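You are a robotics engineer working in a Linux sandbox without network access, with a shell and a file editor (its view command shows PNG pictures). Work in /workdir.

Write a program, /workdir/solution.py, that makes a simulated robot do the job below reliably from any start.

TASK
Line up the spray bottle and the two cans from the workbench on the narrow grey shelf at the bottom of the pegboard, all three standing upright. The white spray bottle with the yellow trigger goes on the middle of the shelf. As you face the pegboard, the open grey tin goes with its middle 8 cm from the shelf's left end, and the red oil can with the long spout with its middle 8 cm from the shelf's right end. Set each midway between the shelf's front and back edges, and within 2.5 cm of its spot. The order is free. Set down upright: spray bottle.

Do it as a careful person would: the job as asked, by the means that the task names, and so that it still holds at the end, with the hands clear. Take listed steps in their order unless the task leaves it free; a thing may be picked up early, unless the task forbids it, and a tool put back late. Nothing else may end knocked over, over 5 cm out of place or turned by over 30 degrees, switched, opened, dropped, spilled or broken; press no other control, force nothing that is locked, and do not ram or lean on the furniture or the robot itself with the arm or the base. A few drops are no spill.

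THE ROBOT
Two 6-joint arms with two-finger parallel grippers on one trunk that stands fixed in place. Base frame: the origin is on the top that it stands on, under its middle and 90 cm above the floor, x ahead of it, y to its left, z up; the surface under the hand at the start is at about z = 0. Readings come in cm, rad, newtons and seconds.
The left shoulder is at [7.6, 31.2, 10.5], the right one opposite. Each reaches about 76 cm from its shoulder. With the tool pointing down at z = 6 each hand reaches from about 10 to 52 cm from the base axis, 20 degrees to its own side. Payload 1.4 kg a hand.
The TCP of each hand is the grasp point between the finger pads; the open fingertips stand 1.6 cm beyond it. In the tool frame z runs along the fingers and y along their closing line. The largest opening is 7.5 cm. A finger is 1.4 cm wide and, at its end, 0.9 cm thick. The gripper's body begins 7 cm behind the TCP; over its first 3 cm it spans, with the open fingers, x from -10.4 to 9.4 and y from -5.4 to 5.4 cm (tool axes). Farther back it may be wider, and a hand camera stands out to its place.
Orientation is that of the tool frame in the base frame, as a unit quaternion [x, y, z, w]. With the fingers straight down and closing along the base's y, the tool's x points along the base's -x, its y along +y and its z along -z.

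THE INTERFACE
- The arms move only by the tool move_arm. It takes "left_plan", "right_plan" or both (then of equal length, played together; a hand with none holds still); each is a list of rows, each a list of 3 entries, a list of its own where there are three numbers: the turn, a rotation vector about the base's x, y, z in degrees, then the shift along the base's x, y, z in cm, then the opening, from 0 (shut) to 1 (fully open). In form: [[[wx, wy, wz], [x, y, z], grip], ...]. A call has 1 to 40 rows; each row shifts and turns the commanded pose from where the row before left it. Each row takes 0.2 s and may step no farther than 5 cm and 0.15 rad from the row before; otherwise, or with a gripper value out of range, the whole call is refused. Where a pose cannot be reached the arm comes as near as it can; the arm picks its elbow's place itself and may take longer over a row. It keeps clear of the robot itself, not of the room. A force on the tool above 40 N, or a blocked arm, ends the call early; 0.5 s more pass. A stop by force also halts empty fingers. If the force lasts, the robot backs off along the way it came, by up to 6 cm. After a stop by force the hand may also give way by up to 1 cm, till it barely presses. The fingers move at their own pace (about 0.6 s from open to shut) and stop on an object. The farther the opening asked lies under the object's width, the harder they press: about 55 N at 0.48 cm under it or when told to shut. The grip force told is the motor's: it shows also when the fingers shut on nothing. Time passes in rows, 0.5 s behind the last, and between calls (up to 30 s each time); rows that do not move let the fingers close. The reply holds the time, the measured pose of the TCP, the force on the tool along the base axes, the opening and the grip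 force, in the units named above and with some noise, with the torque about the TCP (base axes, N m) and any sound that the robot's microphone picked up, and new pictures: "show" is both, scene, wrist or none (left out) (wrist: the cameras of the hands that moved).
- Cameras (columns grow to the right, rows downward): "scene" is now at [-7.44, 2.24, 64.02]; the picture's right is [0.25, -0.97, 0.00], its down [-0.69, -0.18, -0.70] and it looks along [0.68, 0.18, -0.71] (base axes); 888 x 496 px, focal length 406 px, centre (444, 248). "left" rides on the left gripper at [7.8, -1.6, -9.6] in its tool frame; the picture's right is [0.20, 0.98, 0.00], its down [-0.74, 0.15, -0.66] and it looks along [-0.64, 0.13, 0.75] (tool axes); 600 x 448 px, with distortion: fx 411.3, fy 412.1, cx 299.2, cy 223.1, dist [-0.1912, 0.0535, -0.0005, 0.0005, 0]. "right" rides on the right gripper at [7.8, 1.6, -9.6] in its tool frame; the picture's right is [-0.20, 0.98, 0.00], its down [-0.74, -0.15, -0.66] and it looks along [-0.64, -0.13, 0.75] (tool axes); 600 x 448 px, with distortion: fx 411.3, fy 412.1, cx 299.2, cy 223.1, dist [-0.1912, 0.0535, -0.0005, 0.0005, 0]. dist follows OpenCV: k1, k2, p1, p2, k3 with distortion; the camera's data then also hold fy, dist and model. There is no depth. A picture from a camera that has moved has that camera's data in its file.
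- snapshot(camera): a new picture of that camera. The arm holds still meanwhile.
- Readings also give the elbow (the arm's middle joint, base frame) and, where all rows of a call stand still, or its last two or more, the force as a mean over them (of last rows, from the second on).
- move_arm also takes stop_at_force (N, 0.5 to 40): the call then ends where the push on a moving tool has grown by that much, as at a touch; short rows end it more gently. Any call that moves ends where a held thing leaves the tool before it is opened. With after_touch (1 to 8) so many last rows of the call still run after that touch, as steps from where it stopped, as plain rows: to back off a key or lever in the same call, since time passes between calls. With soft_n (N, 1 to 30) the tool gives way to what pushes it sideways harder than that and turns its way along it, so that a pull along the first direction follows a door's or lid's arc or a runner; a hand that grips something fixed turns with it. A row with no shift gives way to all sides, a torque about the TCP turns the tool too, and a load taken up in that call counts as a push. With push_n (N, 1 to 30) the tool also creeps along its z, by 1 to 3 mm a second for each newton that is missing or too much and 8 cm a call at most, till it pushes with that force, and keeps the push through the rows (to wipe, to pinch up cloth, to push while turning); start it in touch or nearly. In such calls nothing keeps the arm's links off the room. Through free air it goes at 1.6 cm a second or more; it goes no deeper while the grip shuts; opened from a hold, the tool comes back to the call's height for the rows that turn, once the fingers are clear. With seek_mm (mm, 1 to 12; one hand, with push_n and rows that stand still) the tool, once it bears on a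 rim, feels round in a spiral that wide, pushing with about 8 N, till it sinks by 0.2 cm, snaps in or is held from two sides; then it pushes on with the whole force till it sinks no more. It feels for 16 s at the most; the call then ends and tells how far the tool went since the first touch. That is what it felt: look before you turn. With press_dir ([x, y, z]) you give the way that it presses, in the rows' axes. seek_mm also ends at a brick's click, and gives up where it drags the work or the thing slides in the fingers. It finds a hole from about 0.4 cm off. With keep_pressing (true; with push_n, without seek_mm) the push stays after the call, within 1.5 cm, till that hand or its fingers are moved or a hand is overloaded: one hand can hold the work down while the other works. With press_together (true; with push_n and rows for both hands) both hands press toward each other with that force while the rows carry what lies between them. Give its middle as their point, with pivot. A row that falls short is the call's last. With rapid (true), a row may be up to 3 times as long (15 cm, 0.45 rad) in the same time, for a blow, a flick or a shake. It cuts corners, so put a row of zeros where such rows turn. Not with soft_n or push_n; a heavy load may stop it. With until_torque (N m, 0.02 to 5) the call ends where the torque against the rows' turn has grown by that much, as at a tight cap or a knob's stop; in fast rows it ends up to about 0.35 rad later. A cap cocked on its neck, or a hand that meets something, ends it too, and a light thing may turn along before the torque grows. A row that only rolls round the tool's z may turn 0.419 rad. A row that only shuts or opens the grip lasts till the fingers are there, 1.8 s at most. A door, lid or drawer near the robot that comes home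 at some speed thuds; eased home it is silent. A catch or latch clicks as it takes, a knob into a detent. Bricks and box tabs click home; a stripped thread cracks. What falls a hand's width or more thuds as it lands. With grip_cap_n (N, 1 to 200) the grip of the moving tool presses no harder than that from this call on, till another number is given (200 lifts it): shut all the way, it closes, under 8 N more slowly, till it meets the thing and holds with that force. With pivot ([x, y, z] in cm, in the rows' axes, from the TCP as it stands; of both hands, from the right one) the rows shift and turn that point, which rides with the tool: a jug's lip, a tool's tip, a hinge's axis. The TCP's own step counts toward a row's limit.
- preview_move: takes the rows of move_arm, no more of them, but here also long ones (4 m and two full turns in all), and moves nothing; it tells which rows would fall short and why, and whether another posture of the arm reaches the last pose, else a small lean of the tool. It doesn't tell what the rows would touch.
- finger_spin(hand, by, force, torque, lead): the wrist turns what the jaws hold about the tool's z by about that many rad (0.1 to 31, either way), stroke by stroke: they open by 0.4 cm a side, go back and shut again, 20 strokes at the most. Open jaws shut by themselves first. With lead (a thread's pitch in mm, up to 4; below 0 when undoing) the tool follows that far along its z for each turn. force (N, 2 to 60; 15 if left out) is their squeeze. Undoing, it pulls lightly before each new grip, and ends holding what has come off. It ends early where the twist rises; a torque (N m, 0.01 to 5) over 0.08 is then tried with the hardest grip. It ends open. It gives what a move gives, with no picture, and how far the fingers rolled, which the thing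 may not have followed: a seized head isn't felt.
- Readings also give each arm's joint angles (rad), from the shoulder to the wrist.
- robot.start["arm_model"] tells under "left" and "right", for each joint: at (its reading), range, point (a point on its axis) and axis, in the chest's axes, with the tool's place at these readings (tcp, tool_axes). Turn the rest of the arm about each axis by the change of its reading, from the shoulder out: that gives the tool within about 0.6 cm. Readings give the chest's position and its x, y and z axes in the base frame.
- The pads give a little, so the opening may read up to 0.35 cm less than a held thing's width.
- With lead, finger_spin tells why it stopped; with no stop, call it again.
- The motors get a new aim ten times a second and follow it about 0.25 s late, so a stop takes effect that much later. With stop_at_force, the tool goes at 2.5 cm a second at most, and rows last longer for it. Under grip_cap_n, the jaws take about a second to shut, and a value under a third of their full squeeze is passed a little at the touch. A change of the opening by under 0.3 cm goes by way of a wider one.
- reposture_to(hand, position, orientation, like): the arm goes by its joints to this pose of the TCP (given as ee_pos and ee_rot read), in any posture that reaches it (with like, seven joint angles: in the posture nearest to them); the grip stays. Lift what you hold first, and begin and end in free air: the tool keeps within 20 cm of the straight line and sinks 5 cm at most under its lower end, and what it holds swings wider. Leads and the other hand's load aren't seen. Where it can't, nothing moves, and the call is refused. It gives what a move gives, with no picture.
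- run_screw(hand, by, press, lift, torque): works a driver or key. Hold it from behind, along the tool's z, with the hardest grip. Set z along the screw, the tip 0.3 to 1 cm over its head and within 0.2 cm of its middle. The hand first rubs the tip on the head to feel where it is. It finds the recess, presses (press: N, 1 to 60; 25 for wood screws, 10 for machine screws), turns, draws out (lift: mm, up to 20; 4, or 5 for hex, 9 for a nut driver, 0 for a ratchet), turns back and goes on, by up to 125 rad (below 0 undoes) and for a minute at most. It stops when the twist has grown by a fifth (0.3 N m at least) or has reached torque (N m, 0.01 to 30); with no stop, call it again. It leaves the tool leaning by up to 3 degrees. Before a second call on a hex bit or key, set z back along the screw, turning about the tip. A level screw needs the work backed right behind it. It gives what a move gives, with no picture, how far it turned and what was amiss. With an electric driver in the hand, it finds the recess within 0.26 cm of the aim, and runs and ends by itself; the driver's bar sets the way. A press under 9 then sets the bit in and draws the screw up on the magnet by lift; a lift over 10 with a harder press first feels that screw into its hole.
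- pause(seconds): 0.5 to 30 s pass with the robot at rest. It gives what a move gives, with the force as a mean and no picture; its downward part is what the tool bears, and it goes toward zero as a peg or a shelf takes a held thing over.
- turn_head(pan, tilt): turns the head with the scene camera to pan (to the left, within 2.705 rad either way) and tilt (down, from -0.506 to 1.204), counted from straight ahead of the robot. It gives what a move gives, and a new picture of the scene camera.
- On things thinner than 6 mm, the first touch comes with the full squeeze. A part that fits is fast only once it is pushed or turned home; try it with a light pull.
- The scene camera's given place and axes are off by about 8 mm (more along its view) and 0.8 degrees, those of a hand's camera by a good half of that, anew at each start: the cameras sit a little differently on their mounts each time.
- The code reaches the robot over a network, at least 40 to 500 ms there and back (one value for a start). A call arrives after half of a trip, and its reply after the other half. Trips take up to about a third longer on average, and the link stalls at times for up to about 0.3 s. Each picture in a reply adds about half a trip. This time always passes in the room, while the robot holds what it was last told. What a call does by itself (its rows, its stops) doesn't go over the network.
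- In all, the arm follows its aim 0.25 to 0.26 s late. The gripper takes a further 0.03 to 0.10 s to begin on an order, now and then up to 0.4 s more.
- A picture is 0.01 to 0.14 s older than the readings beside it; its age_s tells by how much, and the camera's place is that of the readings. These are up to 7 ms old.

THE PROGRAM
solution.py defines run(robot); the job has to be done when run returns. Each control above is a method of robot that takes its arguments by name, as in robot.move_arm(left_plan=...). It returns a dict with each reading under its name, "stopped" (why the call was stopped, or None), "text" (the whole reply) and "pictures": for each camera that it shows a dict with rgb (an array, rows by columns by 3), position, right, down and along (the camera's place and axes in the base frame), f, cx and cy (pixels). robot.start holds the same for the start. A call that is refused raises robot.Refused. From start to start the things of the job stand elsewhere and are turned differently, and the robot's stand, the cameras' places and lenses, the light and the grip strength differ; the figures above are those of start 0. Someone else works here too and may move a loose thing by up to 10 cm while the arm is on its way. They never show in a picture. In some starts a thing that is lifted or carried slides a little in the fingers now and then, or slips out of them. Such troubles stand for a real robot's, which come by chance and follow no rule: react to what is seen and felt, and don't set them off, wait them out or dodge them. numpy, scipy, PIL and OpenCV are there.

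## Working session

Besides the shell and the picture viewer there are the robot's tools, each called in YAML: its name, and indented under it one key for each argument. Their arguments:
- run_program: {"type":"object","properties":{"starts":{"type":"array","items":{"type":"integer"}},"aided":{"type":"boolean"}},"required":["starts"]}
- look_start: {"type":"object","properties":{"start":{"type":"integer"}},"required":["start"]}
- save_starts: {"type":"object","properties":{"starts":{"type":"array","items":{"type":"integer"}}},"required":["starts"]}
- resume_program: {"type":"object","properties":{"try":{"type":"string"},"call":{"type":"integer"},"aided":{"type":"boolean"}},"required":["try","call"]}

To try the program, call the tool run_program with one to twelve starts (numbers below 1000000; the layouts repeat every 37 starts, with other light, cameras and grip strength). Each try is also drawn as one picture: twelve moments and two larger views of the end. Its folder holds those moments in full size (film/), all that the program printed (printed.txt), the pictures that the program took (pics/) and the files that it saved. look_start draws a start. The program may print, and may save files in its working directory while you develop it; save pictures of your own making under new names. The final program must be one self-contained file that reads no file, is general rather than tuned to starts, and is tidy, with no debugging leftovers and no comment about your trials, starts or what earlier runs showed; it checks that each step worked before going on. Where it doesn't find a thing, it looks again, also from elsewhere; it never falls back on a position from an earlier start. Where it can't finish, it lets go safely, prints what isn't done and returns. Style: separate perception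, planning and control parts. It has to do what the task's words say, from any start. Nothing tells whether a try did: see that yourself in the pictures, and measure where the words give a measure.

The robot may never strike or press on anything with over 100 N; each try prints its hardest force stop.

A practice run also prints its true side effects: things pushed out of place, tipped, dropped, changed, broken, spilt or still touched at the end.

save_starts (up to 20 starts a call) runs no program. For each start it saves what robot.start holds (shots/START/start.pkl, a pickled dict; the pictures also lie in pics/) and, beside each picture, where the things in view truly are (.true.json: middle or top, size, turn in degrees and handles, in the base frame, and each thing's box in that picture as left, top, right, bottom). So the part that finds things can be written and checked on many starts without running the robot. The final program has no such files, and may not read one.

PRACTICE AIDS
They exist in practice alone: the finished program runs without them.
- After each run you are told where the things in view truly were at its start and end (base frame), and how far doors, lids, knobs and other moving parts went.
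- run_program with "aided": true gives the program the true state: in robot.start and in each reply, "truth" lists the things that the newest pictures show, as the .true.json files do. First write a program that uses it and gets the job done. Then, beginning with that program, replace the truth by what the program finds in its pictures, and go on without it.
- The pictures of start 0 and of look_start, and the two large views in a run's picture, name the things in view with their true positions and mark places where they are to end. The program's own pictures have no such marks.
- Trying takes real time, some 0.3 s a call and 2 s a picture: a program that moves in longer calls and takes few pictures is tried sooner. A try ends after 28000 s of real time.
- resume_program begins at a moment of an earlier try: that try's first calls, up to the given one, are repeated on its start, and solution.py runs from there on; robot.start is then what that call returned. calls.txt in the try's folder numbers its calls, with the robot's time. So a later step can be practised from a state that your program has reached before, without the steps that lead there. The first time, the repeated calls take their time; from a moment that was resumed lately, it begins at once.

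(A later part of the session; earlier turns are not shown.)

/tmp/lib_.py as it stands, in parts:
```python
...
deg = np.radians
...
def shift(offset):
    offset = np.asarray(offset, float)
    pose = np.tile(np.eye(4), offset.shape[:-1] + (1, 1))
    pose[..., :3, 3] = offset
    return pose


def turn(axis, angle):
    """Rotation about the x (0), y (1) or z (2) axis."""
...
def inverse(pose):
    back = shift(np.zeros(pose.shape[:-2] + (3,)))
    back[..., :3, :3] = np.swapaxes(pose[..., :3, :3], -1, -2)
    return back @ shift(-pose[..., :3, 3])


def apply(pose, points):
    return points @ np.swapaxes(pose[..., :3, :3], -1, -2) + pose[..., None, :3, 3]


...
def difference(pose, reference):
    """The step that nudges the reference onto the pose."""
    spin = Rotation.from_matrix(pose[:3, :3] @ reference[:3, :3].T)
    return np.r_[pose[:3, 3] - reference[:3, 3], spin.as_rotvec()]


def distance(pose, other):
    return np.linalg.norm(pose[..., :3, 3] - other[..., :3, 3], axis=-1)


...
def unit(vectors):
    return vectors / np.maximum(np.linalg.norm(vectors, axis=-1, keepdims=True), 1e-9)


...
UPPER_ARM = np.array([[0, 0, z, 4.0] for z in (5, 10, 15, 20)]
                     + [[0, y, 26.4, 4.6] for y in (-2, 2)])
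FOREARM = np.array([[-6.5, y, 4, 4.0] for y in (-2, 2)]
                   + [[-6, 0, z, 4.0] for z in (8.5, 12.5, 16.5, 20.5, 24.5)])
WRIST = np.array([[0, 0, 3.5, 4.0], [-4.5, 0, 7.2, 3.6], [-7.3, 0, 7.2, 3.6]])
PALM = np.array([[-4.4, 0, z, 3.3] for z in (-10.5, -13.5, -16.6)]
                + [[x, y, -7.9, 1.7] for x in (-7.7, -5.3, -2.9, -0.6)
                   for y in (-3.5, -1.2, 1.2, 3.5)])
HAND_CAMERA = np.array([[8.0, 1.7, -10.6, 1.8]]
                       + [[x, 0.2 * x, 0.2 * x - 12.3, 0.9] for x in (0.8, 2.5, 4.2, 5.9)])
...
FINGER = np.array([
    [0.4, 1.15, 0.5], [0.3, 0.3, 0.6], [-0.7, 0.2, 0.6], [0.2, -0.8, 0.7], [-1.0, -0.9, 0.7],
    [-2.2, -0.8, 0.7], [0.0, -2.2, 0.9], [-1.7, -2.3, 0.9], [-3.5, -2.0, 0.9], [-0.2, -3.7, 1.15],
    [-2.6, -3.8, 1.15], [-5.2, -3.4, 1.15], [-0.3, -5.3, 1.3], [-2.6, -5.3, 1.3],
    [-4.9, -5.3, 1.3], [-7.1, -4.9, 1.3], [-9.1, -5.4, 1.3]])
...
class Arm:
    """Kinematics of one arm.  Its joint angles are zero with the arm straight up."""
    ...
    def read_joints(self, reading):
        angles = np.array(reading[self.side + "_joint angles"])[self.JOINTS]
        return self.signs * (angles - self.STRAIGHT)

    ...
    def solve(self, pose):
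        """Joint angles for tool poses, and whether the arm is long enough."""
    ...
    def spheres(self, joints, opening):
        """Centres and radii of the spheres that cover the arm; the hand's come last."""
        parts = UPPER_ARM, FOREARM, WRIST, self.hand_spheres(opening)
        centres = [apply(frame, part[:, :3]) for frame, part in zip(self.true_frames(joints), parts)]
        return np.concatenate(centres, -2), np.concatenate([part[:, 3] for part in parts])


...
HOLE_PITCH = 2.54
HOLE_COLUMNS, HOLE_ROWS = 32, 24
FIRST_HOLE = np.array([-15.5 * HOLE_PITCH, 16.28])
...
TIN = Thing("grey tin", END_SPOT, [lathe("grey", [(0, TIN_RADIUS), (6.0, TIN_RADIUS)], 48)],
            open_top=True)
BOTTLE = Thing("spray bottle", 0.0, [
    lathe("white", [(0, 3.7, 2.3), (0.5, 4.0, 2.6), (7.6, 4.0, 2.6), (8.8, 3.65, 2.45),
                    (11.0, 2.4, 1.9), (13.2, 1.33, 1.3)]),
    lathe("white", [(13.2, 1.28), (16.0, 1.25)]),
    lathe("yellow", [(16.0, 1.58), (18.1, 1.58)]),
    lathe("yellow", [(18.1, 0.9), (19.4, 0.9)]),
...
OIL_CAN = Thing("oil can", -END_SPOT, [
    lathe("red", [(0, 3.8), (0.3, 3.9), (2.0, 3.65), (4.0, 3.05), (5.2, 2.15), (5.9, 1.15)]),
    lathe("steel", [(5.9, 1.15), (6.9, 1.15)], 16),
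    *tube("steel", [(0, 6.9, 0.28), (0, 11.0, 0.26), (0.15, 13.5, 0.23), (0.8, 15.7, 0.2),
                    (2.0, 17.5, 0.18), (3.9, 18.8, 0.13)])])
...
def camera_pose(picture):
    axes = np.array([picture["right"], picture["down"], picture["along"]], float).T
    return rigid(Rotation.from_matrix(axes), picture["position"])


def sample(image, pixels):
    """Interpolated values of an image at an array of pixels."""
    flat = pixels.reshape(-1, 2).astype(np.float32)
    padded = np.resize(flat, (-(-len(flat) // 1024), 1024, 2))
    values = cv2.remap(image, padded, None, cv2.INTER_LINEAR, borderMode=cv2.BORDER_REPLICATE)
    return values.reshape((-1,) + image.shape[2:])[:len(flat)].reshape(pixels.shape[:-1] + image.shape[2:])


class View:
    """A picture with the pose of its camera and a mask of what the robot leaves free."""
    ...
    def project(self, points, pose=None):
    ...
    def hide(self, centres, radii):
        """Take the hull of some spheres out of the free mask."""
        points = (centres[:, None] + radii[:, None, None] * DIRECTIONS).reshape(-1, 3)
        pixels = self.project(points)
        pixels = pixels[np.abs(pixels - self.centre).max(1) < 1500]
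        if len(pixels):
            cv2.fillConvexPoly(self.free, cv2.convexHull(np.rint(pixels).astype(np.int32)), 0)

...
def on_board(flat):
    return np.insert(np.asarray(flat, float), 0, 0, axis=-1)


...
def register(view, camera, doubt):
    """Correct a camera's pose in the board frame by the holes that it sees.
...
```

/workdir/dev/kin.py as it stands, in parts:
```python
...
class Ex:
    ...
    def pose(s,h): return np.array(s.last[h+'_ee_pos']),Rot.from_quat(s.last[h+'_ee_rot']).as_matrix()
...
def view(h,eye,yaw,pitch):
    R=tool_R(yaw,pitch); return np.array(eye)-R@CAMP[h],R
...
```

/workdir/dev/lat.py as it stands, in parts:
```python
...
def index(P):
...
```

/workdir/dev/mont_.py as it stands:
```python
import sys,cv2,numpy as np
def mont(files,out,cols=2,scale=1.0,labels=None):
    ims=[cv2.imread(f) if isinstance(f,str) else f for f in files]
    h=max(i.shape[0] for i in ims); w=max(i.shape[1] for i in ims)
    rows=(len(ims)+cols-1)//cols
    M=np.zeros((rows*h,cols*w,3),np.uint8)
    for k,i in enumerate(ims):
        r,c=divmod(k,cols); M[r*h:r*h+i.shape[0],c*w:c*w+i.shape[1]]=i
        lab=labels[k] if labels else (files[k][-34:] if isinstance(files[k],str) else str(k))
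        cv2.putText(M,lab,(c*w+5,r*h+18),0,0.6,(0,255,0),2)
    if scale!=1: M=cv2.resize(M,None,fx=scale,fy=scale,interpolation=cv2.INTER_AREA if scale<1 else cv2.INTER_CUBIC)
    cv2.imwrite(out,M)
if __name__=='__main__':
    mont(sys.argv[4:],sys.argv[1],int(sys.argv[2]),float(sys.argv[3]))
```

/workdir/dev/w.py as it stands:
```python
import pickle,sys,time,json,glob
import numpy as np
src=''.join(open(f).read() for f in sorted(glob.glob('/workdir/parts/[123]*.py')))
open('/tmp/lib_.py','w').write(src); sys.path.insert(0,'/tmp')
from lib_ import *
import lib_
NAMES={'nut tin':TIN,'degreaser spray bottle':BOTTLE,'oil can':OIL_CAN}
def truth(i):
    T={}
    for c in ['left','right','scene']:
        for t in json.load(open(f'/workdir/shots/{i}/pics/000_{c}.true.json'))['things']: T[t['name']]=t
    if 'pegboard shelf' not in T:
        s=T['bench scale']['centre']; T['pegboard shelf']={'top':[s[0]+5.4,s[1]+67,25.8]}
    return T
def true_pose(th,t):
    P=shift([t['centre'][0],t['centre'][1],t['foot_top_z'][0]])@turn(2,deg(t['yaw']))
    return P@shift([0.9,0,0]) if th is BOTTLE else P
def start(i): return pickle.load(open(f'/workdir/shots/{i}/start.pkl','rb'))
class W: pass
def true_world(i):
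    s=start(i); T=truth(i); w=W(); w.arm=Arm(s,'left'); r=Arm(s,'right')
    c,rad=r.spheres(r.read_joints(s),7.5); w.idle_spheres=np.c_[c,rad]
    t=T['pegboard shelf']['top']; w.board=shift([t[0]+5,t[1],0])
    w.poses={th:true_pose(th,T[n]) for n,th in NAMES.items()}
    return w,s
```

View /workdir/v/a.png

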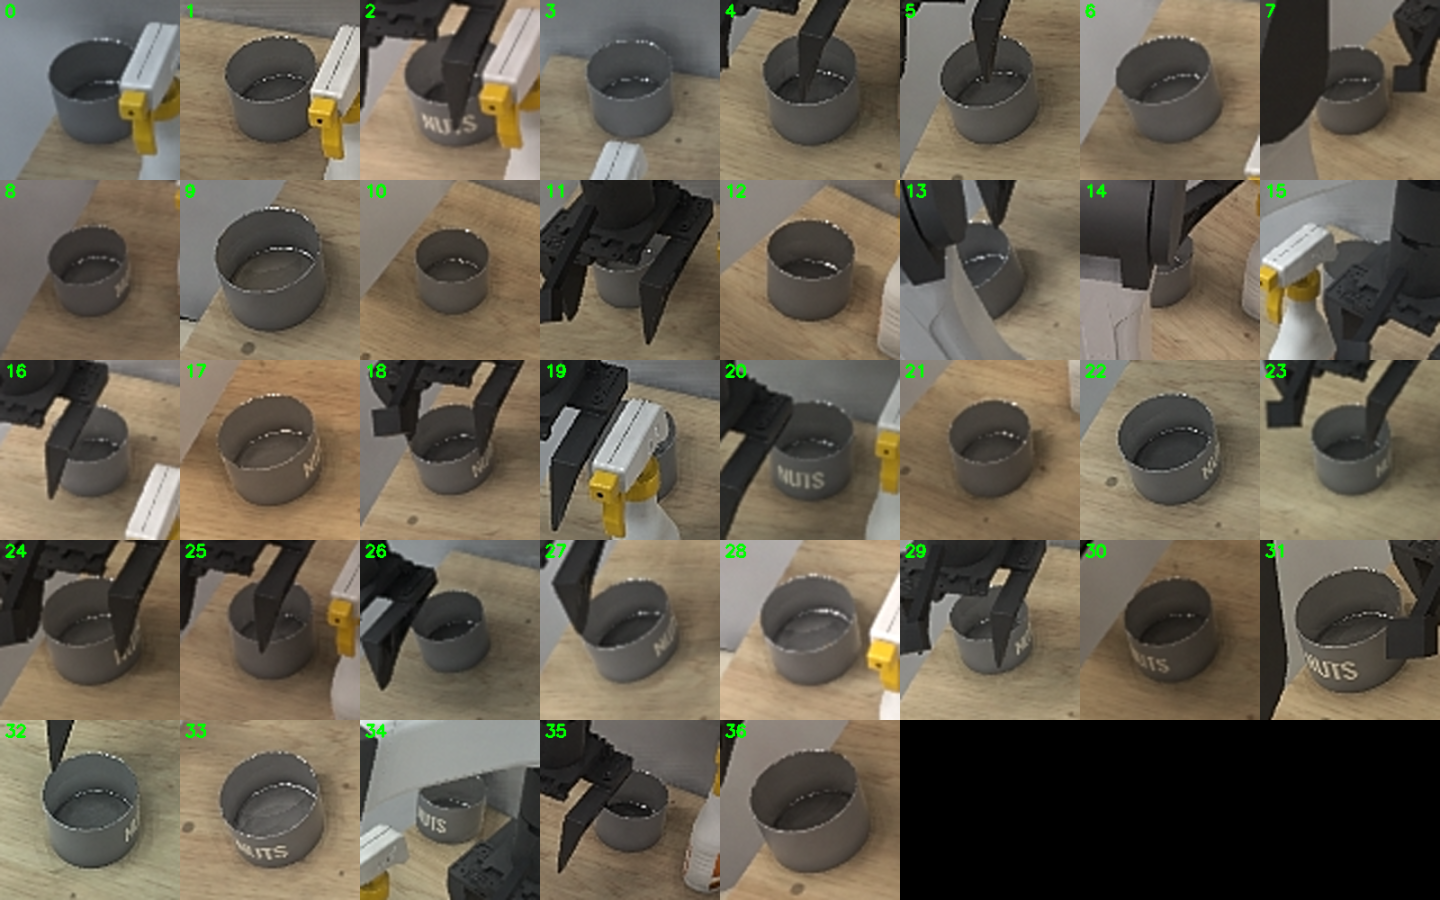

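```bash
cd /workdir; cat > parts/22_fit.py <<'E'


# ---- Outlines ------------------------------------------------------------------

COLOURS = ("red", "yellow", "white", "grey", "steel", "dark")
Outline = namedtuple("Outline", "points normals depths colours weights")
Fit = namedtuple("Fit", "pose quality seen")


def ramp(values, zero, one):
    return np.clip((values - zero) / (one - zero), 0, 1)


def board_white(view, camera):
    """The colour of the board between its holes, for a camera posed in the board frame."""
    columns, rows = np.mgrid[1:HOLE_COLUMNS - 2, 5:HOLE_ROWS - 2] + 0.5
    pixels = view.project(on_board(FIRST_HOLE + HOLE_PITCH * np.stack([columns, rows], -1)), camera)
    values = sample(view.rgb, pixels)[view.shows(pixels)]
    if len(values) < 15:
        return None
    bright = values.mean(1)
    return np.median(values[(bright >= np.percentile(bright, 40)) & (values.max(1) < 254)], axis=0)


def colour_likeness(rgb, white):
    """How much each pixel looks like each of the COLOURS, from 0 to 1."""
    red, green, blue = np.moveaxis(np.log((rgb + 8) / (white + 8)), -1, 0)
    light, warm, yellow = (red + green + blue) / 3, red - green, green - blue
    neutral = ramp(np.abs(warm + yellow - 0.03), 0.24, 0.12)
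    return np.stack([ramp(warm - yellow, 0.1, 0.4), ramp(yellow - warm, 0.2, 0.5),
                     neutral * ramp(light, -0.9, -0.4),
                     neutral * ramp(light, -0.25, -0.6) * ramp(light, -1.9, -1.4),
                     ramp(np.abs(warm + yellow - 0.03), 0.4, 0.2), ramp(light, -0.5, -0.9)], -1)


def outline(parts, pose, view, count=120):
    """Points of a shape, in its own frame, that lie on the borders of its colours in a view."""
    hulls = []
    for part in parts:
        corners = part.rings.reshape(-1, 3)
        pixels = view.project(apply(pose, corners)).astype(np.float32)
        order = cv2.convexHull(pixels, returnPoints=False)[:, 0]
        hulls.append((np.linalg.norm(apply(pose, corners).mean(0) - view.pose[:3, 3]),
                      COLOURS.index(part.colour), corners[order], pixels[order]))
    hulls.sort(key=lambda hull: -hull[0])
    everything = np.vstack([hull[3] for hull in hulls])
    low, zoom = everything.min(0), 380 / np.ptp(everything, axis=0).max()
    canvas = np.full((400, 400), -1, np.int8)
    for _, colour, _, pixels in hulls:
        cv2.fillConvexPoly(canvas, np.rint(((pixels - low) * zoom + 10) * 8).astype(np.int32), colour, shift=3)
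    spacing = sum(cv2.arcLength(hull[3], True) for hull in hulls) / count
    rows = []
    for _, colour, corners, pixels in hulls:
        sides = np.roll(pixels, -1, axis=0) - pixels
        way = np.r_[0, np.cumsum(np.linalg.norm(sides, axis=1))]
        stops = np.arange(min(spacing, way[-1]) / 2, way[-1], spacing)
        side = np.searchsorted(way, stops) - 1
        share = ((stops - way[side]) / np.diff(way)[side])[:, None]
        points = corners[side] + share * (np.roll(corners, -1, axis=0) - corners)[side]
        normals = unit(sides[side][:, ::-1] * [1, -1])
        spots = (view.project(apply(pose, points)) - low) * zoom + 10
        inside, outside = (canvas[tuple(np.rint(spots + way * normals).astype(int).clip(0, 399).T[::-1])]
                           for way in (-1.0, 3.0))
        depth = min(cv2.minAreaRect(pixels)[1]) / 2
        rows.append(np.c_[points, normals, np.tile([depth, colour], (len(points), 1))]
                    [(inside == colour) & (outside != colour)])
    rows = np.vstack(rows)
    colours = rows[:, 6].astype(int)
    return Outline(rows[:, :3], rows[:, 3:5], rows[:, 5], colours, np.where(colours < 2, 2.0, 1.0))


class Gauge:
    """Measures how well outlines lie on the edges of one view."""

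    def __init__(self, view, white, free=None):
        self.view, self.free = view, view.free if free is None else free
        self.white, self.levels = white, {}

    def level(self, blur):
        if blur not in self.levels:
            rgb = cv2.GaussianBlur(self.view.rgb, (0, 0), 0.5 * blur)
            likeness = colour_likeness(rgb, self.white.astype(np.float32)).astype(np.float32)
            self.levels[blur] = rgb, likeness
        return self.levels[blur]

    def edges(self, shape, pixels, blur, gap):
        """Contrast across the outline at the pixels, and how well the colour inside it suits."""
        rgb, likeness = self.level(blur)
        step = np.minimum(gap, np.maximum(shape.depths, 0.6))[:, None] * shape.normals
        inside, outside = sample(rgb, pixels - step), sample(rgb, pixels + gap * shape.normals)
        change = inside - outside
        grey = change.mean(-1, keepdims=True)
        contrast = np.linalg.norm(grey + 2.5 * (change - grey), axis=-1) / self.white.mean()
        deeper = pixels - np.minimum(blur + 1.0, shape.depths)[:, None] * shape.normals
        spots = np.rint(deeper).astype(int).clip(0, np.array(rgb.shape[1::-1]) - 1)
        return contrast, likeness[spots[..., 1], spots[..., 0], shape.colours]

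    def shows(self, pixels):
        return sample(self.free, pixels) > 0.99

    def support(self, shape, poses, blur):
        """For each pose: the outline's weighted agreement with the picture, and the weight in sight."""
        pixels = self.view.project(apply(poses, shape.points))
        contrast, suits = self.edges(shape, pixels, blur, blur)
        seen = self.shows(pixels) * shape.weights / shape.weights.sum()
        return (seen * suits * contrast ** 2 / (contrast ** 2 + 0.012)).sum(-1), seen.sum(-1)

    def matches(self, shape, pose, reach):
        """The best edge within reach of each outline point: its pixel and how far to trust it."""
        offsets = np.arange(-reach, reach + 0.01, 0.5)
        pixels = self.view.project(apply(pose, shape.points))
        contrast, suits = self.edges(shape, pixels + offsets[:, None, None] * shape.normals, 1.2, 0.8)
        strength = contrast * (suits + 0.05)
        peak = np.argmax(strength * np.exp(-0.5 * (offsets[:, None] / reach) ** 2), axis=0)
        near = np.abs(offsets[:, None] - offsets[peak]) <= 1.0
        mass = near * contrast ** 3 + 1e-9
        found = pixels + ((offsets[:, None] * mass).sum(0) / mass.sum(0))[:, None] * shape.normals
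        best = strength[peak, np.arange(len(peak))]
        return found, self.shows(pixels) * self.shows(found) * best ** 2 / (best ** 2 + 0.005)


def merit(support, seen):
    return support - 0.4 * seen


def vary(anchor, steps):
    """Rigid motions by steps that are given in the anchor's frame."""
    motion = shift(steps[..., :3])
    motion[..., :3, :3] = Rotation.from_rotvec(steps[..., 3:]).as_matrix()
    return anchor @ motion @ inverse(anchor)


def judge(parts, pose, gauges):
    """How well a shape at a pose agrees with the views, and how much of it they show."""
    support, seen = np.sum([gauge.support(outline(parts, pose, gauge.view), pose, 1.6)
                            for gauge in gauges], axis=0)
    return Fit(pose, support / max(seen, 1e-6), seen)


def fit_shape(parts, guess, gauges, spread, anchor=None):
    """Fit a shape whose pose is known to within a spread, given in the anchor's frame."""
    anchor, spread = guess if anchor is None else anchor, np.asarray(spread, float)
    rng = np.random.default_rng(0)
    free = np.flatnonzero(spread)
    basis = np.diag(spread)[free]

    def posed(values):
        return vary(anchor, values @ basis) @ guess

    # First close in by trying poses, on pictures that are blurred less and less.
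    mean, scatter = np.zeros(len(free)), 1.4 * np.eye(len(free))
    for count in (1200, 500, 400, 300, 300):
        trials = mean + rng.normal(size=(count, len(free))) @ scatter
        poses, scores = posed(trials), -0.004 * (trials ** 2).sum(1)
        for gauge in gauges:
            shape = outline(parts, posed(mean), gauge.view, 70)
            sway = gauge.view.project(apply(poses[:40], shape.points)).std(0).mean()
            scores += merit(*gauge.support(shape, poses, next(b for b in (8, 5, 3, 1.6) if b < max(sway / 3, 2))))
        best = trials[np.argsort(-scores)[:12]]
        mean = np.average(best, axis=0, weights=np.arange(12, 0, -1) ** 2)
        scatter = np.linalg.cholesky(np.cov(best.T).reshape(scatter.shape) + 0.06 * scatter.T @ scatter).T

    # Then pull the outline onto the nearest edges.
    for reach in (4.0, 3.0, 2.5, 2.0):
        poses = posed(mean + 0.01 * np.vstack([np.zeros(len(free)), np.eye(len(free))]))
        slopes, misses, trusts = [], [], []
        for gauge in gauges:
            shape = outline(parts, poses[0], gauge.view, 240)
            found, trust = gauge.matches(shape, poses[0], reach)
            off = ((found - gauge.view.project(apply(poses, shape.points))) * shape.normals).sum(-1)
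            slopes.append((off[0] - off[1:]).T / 0.01)
            misses.append(off[0])
            trusts.append(trust)
        slopes, misses, trusts = np.vstack(slopes), np.concatenate(misses), np.concatenate(trusts)
        step = np.zeros(len(free))
        for _ in range(5):
            weights = 0.25 * trusts / (1 + ((misses - slopes @ step) / (0.4 * reach)) ** 2)
            step = np.linalg.solve(slopes.T * weights @ slopes + np.eye(len(free)),
                                   slopes.T * weights @ misses - mean)
        mean = mean + step
    return judge(parts, posed(mean), gauges)


def best_turn(parts, pose, gauges):
    """The pose turned about its upright axis so that it best suits the views."""
    fits = [judge(parts, pose @ turn(2, angle), gauges) for angle in deg(np.arange(0, 360, 7.5))]
    return max(fits, key=lambda fit: merit(fit.quality * fit.seen, fit.seen)).pose


def likely_places(parts, stances, places, gauge, count=3):
    """Of all stances at all places, a few distinct poses that suit a view best."""
    tiles = np.unique(np.floor(places[:, :2] / 15), axis=0, return_inverse=True)[1].ravel()
    poses, scores = [], []
    for tile in range(tiles.max() + 1):
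        here = places[tiles == tile]
        for stance in stances:
            shape = outline(parts, shift(here.mean(0)) @ stance, gauge.view, 50)
            trials = shift(here) @ stance
            score = merit(*gauge.support(shape, trials, 3))
            poses.append(trials[np.argsort(-score)[:5]])
            scores.append(-np.sort(-score)[:5])
    poses = np.concatenate(poses)[np.argsort(-np.concatenate(scores))]
    chosen = []
    while len(poses) and len(chosen) < count:
        chosen.append(poses[0])
        poses = poses[distance(poses, poses[0]) > 3]
    return chosen
E
cat > dev/s6.py <<'E'
from w import *
from mont_ import mont
np.set_printoptions(suppress=True,precision=2,linewidth=200)
def groups(arm,joints,opening):
    c,r=arm.spheres(joints,opening); n=np.cumsum([len(UPPER_ARM),len(FOREARM),len(WRIST),3,len(PALM)-3,len(HAND_CAMERA),len(FINGER)])
    return list(zip(np.split(c,n),np.split(r,n)))
def draw(v,parts,pose,size=70,zoom=3,others=()):
    c=v.project(apply(pose,np.vstack([p.rings.reshape(-1,3) for p in parts]))); m=((c.min(0)+c.max(0))/2).round().astype(int)
    im=cv2.warpAffine(v.rgb,np.array([[zoom,0,zoom*(size-m[0])],[0,zoom,zoom*(size-m[1])]],float),(2*size*zoom,)*2,flags=cv2.INTER_CUBIC).clip(0,255).astype(np.uint8)[...,::-1].copy()
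    o=outline(parts,pose,v,150)
    for q in v.project(apply(pose,o.points)): cv2.circle(im,tuple((zoom*(q-m+size)).round().astype(int).tolist()),1,(0,255,0),-1)
    return im
if __name__=='__main__':
  ims=[]
  for i in map(int,sys.argv[1:]):
    w,s=true_world(i); pic=s['pictures']['scene']; v=View(pic,camera_pose(pic))
    for side in ('left','right'):
        a=Arm(s,side)
        for c,r in groups(a,a.read_joints(s),7.5): v.hide(c,r+0.3)
    r=register(v,inverse(w.board)@v.pose,(1,1.5)); v.pose=w.board@r[0]; wh=board_white(v,r[0])
    x,y=np.meshgrid(np.arange(-42,2,1.),np.arange(-55,16,1.)); places=apply(w.board,np.c_[x.ravel(),y.ravel(),0*x.ravel()])
    g=Gauge(v,wh); line='%2d'%i
    for th,n in ((OIL_CAN,1),(BOTTLE,8),(TIN,1)):
        t0=time.time()
        c=likely_places(th.parts,turn(2,np.arange(n)*2*np.pi/n),places,g); t1=time.time()
        fits=[fit_shape(th.parts,p,[g],[.7,.7,0,0,0,.4*(n>1)]) for p in c]
        fits.sort(key=lambda f:-merit(f.quality*f.seen,f.seen)); f=fits[0]
        if th is not TIN: f=fit_shape(th.parts,best_turn(th.parts,f.pose,[g]),[g],[.15,.15,0,0,0,.15])
        d=difference(f.pose,w.poses[th]); line+=' | %5.2f %5.2f %4.0f q%.2f s%.2f (%.2f %.2f) %.1f %.1f'%(d[0],d[1],np.degrees(d[5])*(th is not TIN),f.quality,f.seen,fits[1].quality,fits[1].seen,t1-t0,time.time()-t1)
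        ims.append(draw(v,th.parts,f.pose))
        for p in th.parts:
            P=apply(f.pose,p.rings.reshape(-1,3)); v.hide(P,np.full(len(P),0.2))
    print(line)
  mont(ims[:12],'/workdir/v/a.png',4,1)
E
cd dev; export OMP_NUM_THREADS=1; (python3 s6.py $(seq 19 36) > /tmp/b.txt & python3 s6.py $(seq 0 18) > /tmp/a.txt; wait); cat /tmp/a.txt /tmp/b.txt
```

```text
 0 |  0.02  0.02    1 q0.88 s1.00 (0.00 0.00) 0.2 0.7 |  0.13  0.03    0 q0.76 s1.00 (0.81 0.01) 0.9 0.5 |  0.11 -0.06   -0 q0.90 s0.68 (0.61 0.16) 0.1 0.2
 1 |  0.01  0.04   -3 q0.88 s1.00 (0.48 0.14) 0.2 0.5 |  0.09  0.03    0 q0.80 s1.00 (0.97 0.04) 1.1 0.5 |  0.14 -0.05   -0 q0.93 s0.76 (0.42 0.94) 0.1 0.2
 2 |  0.01  0.01   -8 q0.85 s1.00 (0.26 0.12) 0.1 0.6 |  0.25  0.14   -1 q0.70 s0.75 (0.49 0.48) 0.7 0.5 |  5.04  3.34    0 q0.93 s0.12 (0.79 0.16) 0.1 0.2
 3 |  0.02  0.02  -99 q0.80 s1.00 (0.00 0.26) 0.2 0.5 |  0.08  0.07    1 q0.80 s1.00 (0.46 1.00) 1.1 0.5 |  0.16 -0.01   -0 q0.70 s0.88 (0.68 0.87) 0.1 0.2
 4 |  0.02 -0.01 -100 q0.81 s1.00 (0.30 0.05) 0.1 0.5 |  0.18  0.06    0 q0.77 s1.00 (0.77 0.08) 0.7 0.6 |  0.16 -0.01   -0 q0.85 s0.84 (0.61 0.71) 0.1 0.2
 5 |  0.02  0.08  155 q0.91 s1.00 (0.57 0.14) 0.1 0.6 |  0.37  0.03   -1 q0.70 s1.00 (0.45 1.00) 0.9 0.5 |  0.18  0.05   -0 q0.84 s0.82 (0.59 0.73) 0.1 0.2
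 6 |  0.01  0.02    0 q0.83 s1.00 (0.00 0.00) 0.2 0.5 |  0.09  0.09    1 q0.75 s1.00 (0.98 0.04) 1.3 0.5 |  0.07  0.04    0 q0.87 s1.00 (0.46 0.58) 0.1 0.2
 7 |  0.03 -0.04   37 q0.80 s1.00 (0.98 0.02) 0.1 0.8 |  0.22  0.08   -0 q0.76 s0.75 (0.51 0.60) 1.1 0.5 |  0.02  0.15   -0 q0.73 s0.34 (0.59 0.35) 0.1 0.2
 8 |  0.01  0.01    1 q0.81 s1.00 (0.09 0.20) 0.2 0.5 |  0.21  0.08    0 q0.77 s1.00 (0.47 1.00) 1.1 0.5 |  0.06  0.03   -0 q0.87 s1.00 (0.48 0.52) 0.1 0.2
 9 |  0.00  0.01  -52 q0.80 s1.00 (0.53 0.12) 0.2 0.6 |  0.09  0.04    0 q0.77 s1.00 (0.58 0.12) 1.1 0.6 |  0.12  0.02   -0 q0.87 s1.00 (0.47 0.55) 0.1 0.2
10 |  0.02  0.02    1 q0.79 s1.00 (0.00 0.00) 0.1 0.6 |  0.17  0.02    0 q0.81 s1.00 (0.47 1.00) 0.9 0.5 |  0.06  0.06   -0 q0.90 s1.00 (0.90 1.00) 0.1 0.2
11 |  0.02 -0.00  -60 q0.86 s1.00 (0.71 0.12) 0.1 0.6 |  0.14  0.05    0 q0.76 s1.00 (0.54 0.16) 0.8 0.5 | -0.02 -0.39    0 q0.71 s0.42 (0.51 0.09) 0.1 0.2
12 |  0.04  0.00   -4 q0.81 s1.00 (0.69 0.02) 0.1 0.6 |  0.07  0.09    1 q0.75 s1.00 (0.69 0.07) 0.9 0.6 |  0.18  0.04   -0 q0.91 s1.00 (0.40 1.00) 0.1 0.2
13 |  0.04 -0.01    3 q0.81 s1.00 (0.00 0.00) 0.1 0.5 |  0.10  0.14    1 q0.74 s1.00 (0.96 0.07) 0.9 0.5 | -10.45 -9.20   -0 q0.44 s0.22 (0.38 0.04) 0.1 0.2
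14 |  0.04  0.01  -78 q0.78 s1.00 (0.00 0.00) 0.1 0.5 |  0.07  0.14    0 q0.73 s0.85 (0.42 0.63) 0.9 0.5 | -10.24  6.47   -0 q0.75 s0.21 (0.46 0.47) 0.1 0.2
15 |  0.05  0.02 -169 q0.82 s1.00 (0.00 0.00) 0.1 0.5 |  0.30  0.29    2 q0.77 s0.83 (0.45 0.84) 0.8 0.5 |  0.08 -0.26    0 q0.96 s0.21 (0.86 0.17) 0.1 0.2
16 |  0.03  0.01   24 q0.80 s1.00 (0.40 0.12) 0.1 0.5 |  0.04  0.04    0 q0.77 s1.00 (0.66 0.09) 0.8 0.5 |  0.11  0.11   -0 q0.80 s0.60 (0.56 0.49) 0.1 0.2
17 |  0.02  0.02    0 q0.80 s1.00 (0.00 0.00) 0.1 0.5 |  0.22  0.04    0 q0.79 s1.00 (0.99 0.02) 0.9 0.5 |  0.09  0.02   -0 q0.86 s1.00 (0.49 0.40) 0.1 0.2
18 |  0.04  0.03 -160 q0.84 s1.00 (0.49 0.18) 0.1 0.5 |  0.21  0.08    0 q0.74 s1.00 (0.82 0.05) 0.7 0.5 |  0.21  0.02    0 q0.89 s0.31 (0.93 0.19) 0.1 0.2
19 |  0.02  0.01   -6 q0.84 s1.00 (0.65 0.12) 0.2 0.7 |  0.12  0.10    0 q0.77 s0.94 (0.77 0.94) 0.9 0.5 |  0.15  0.13   -0 q0.79 s0.26 (0.70 0.16) 0.1 0.2
20 |  0.00  0.02    3 q0.85 s1.00 (0.79 0.05) 0.1 0.6 |  0.19  0.02   -0 q0.82 s1.00 (0.80 1.00) 0.8 0.5 |  0.03  0.14    0 q0.82 s0.69 (0.39 0.10) 0.1 0.2
21 |  0.04 -0.00    9 q0.82 s1.00 (0.48 0.17) 0.1 0.5 |  0.03  0.12    1 q0.75 s1.00 (0.70 1.00) 0.9 0.5 |  0.07  0.00   -0 q0.84 s1.00 (0.00 0.00) 0.1 0.2
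22 |  0.02  0.03   48 q0.81 s1.00 (0.00 0.00) 0.1 0.6 |  0.28  0.03   -0 q0.80 s1.00 (0.50 0.18) 1.0 0.5 |  0.12  0.01   -0 q0.88 s1.00 (0.53 0.51) 0.1 0.2
23 |  0.05  0.01    1 q0.81 s1.00 (0.89 0.08) 0.1 0.5 |  0.17  0.06    1 q0.75 s0.96 (0.54 0.10) 0.8 0.5 |  0.23 -0.02   -0 q0.82 s0.70 (0.73 0.14) 0.1 0.2
24 |  0.04  0.04  179 q0.85 s1.00 (0.00 0.00) 0.1 0.6 |  0.17  0.07    0 q0.77 s1.00 (0.25 0.04) 0.9 0.8 |  0.25 -0.01    0 q0.84 s0.38 (0.56 0.32) 0.1 0.2
25 |  0.01  0.01    0 q0.85 s1.00 (0.47 0.06) 0.1 0.6 |  0.21  0.05   -0 q0.78 s1.00 (0.43 0.12) 0.8 0.6 |  0.21  0.04   -0 q0.79 s0.74 (0.73 0.39) 0.1 0.2
26 |  0.05 -0.01  -75 q0.82 s1.00 (0.00 0.00) 0.1 0.5 |  0.17  0.16    1 q0.71 s1.00 (0.66 1.00) 1.0 0.5 |  0.09  0.05   -0 q0.88 s0.75 (0.68 0.12) 0.1 0.2
27 |  0.05  0.03  -31 q0.86 s1.00 (0.00 0.00) 0.2 0.6 |  0.09  0.05    0 q0.75 s1.00 (0.43 1.00) 1.1 0.5 |  0.14  0.07    0 q0.84 s0.82 (0.63 0.74) 0.1 0.2
28 |  0.02  0.02   -0 q0.80 s1.00 (0.00 0.21) 0.2 0.6 |  0.10  0.06    0 q0.78 s1.00 (0.73 0.05) 1.1 0.5 |  0.10 -0.03   -0 q0.83 s0.99 (0.45 0.57) 0.1 0.2
29 | -0.01  0.02   -2 q0.81 s1.00 (0.51 0.04) 0.1 0.6 |  0.14  0.01   -0 q0.78 s1.00 (0.45 0.12) 0.7 0.5 |  0.18 -0.01   -0 q0.84 s0.52 (0.95 0.19) 0.1 0.2
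30 |  0.02  0.02   -1 q0.86 s1.00 (0.56 0.05) 0.2 0.6 |  0.10  0.09    1 q0.77 s1.00 (0.78 0.08) 1.1 0.5 |  0.10  0.01    0 q0.83 s1.00 (0.00 0.00) 0.1 0.2
31 |  0.01  0.01   -5 q0.79 s1.00 (0.33 0.12) 0.1 0.5 |  0.20  0.10    1 q0.74 s1.00 (0.74 1.00) 0.8 0.5 |  0.01  0.15    0 q0.82 s0.41 (0.92 0.14) 0.1 0.2
32 |  0.00  0.02   -0 q0.83 s1.00 (0.52 0.11) 0.1 0.6 |  0.26  0.00   -1 q0.75 s1.00 (0.74 1.00) 0.7 0.5 |  0.18 -0.01   -0 q0.82 s0.89 (0.59 0.37) 0.1 0.2
33 |  0.02  0.02  -77 q0.82 s1.00 (0.15 0.19) 0.2 0.7 |  0.32  0.05   -0 q0.75 s1.00 (0.42 1.00) 1.1 0.6 |  0.07 -0.00    0 q0.81 s1.00 (0.43 0.51) 0.1 0.2
34 |  0.03  0.00    1 q0.81 s1.00 (0.79 0.09) 0.1 0.5 | -9.81  7.99 -146 q0.84 s0.16 (0.95 0.11) 0.9 0.5 | -8.70 -12.23    0 q0.87 s0.37 (0.75 0.41) 0.1 0.2
35 |  0.03  0.03   -8 q0.87 s1.00 (0.78 0.15) 0.1 0.6 |  0.31  0.05   -0 q0.75 s1.00 (0.87 0.12) 0.7 0.5 |  0.11  0.08    0 q0.81 s0.82 (0.46 0.42) 0.1 0.2
36 |  0.03  0.01   65 q0.84 s1.00 (0.00 0.00) 0.2 0.5 |  0.19  0.06    0 q0.80 s1.00 (0.98 0.06) 1.1 0.6 |  0.13  0.05    0 q0.85 s0.95 (0.58 0.75) 0.1 0.2
```

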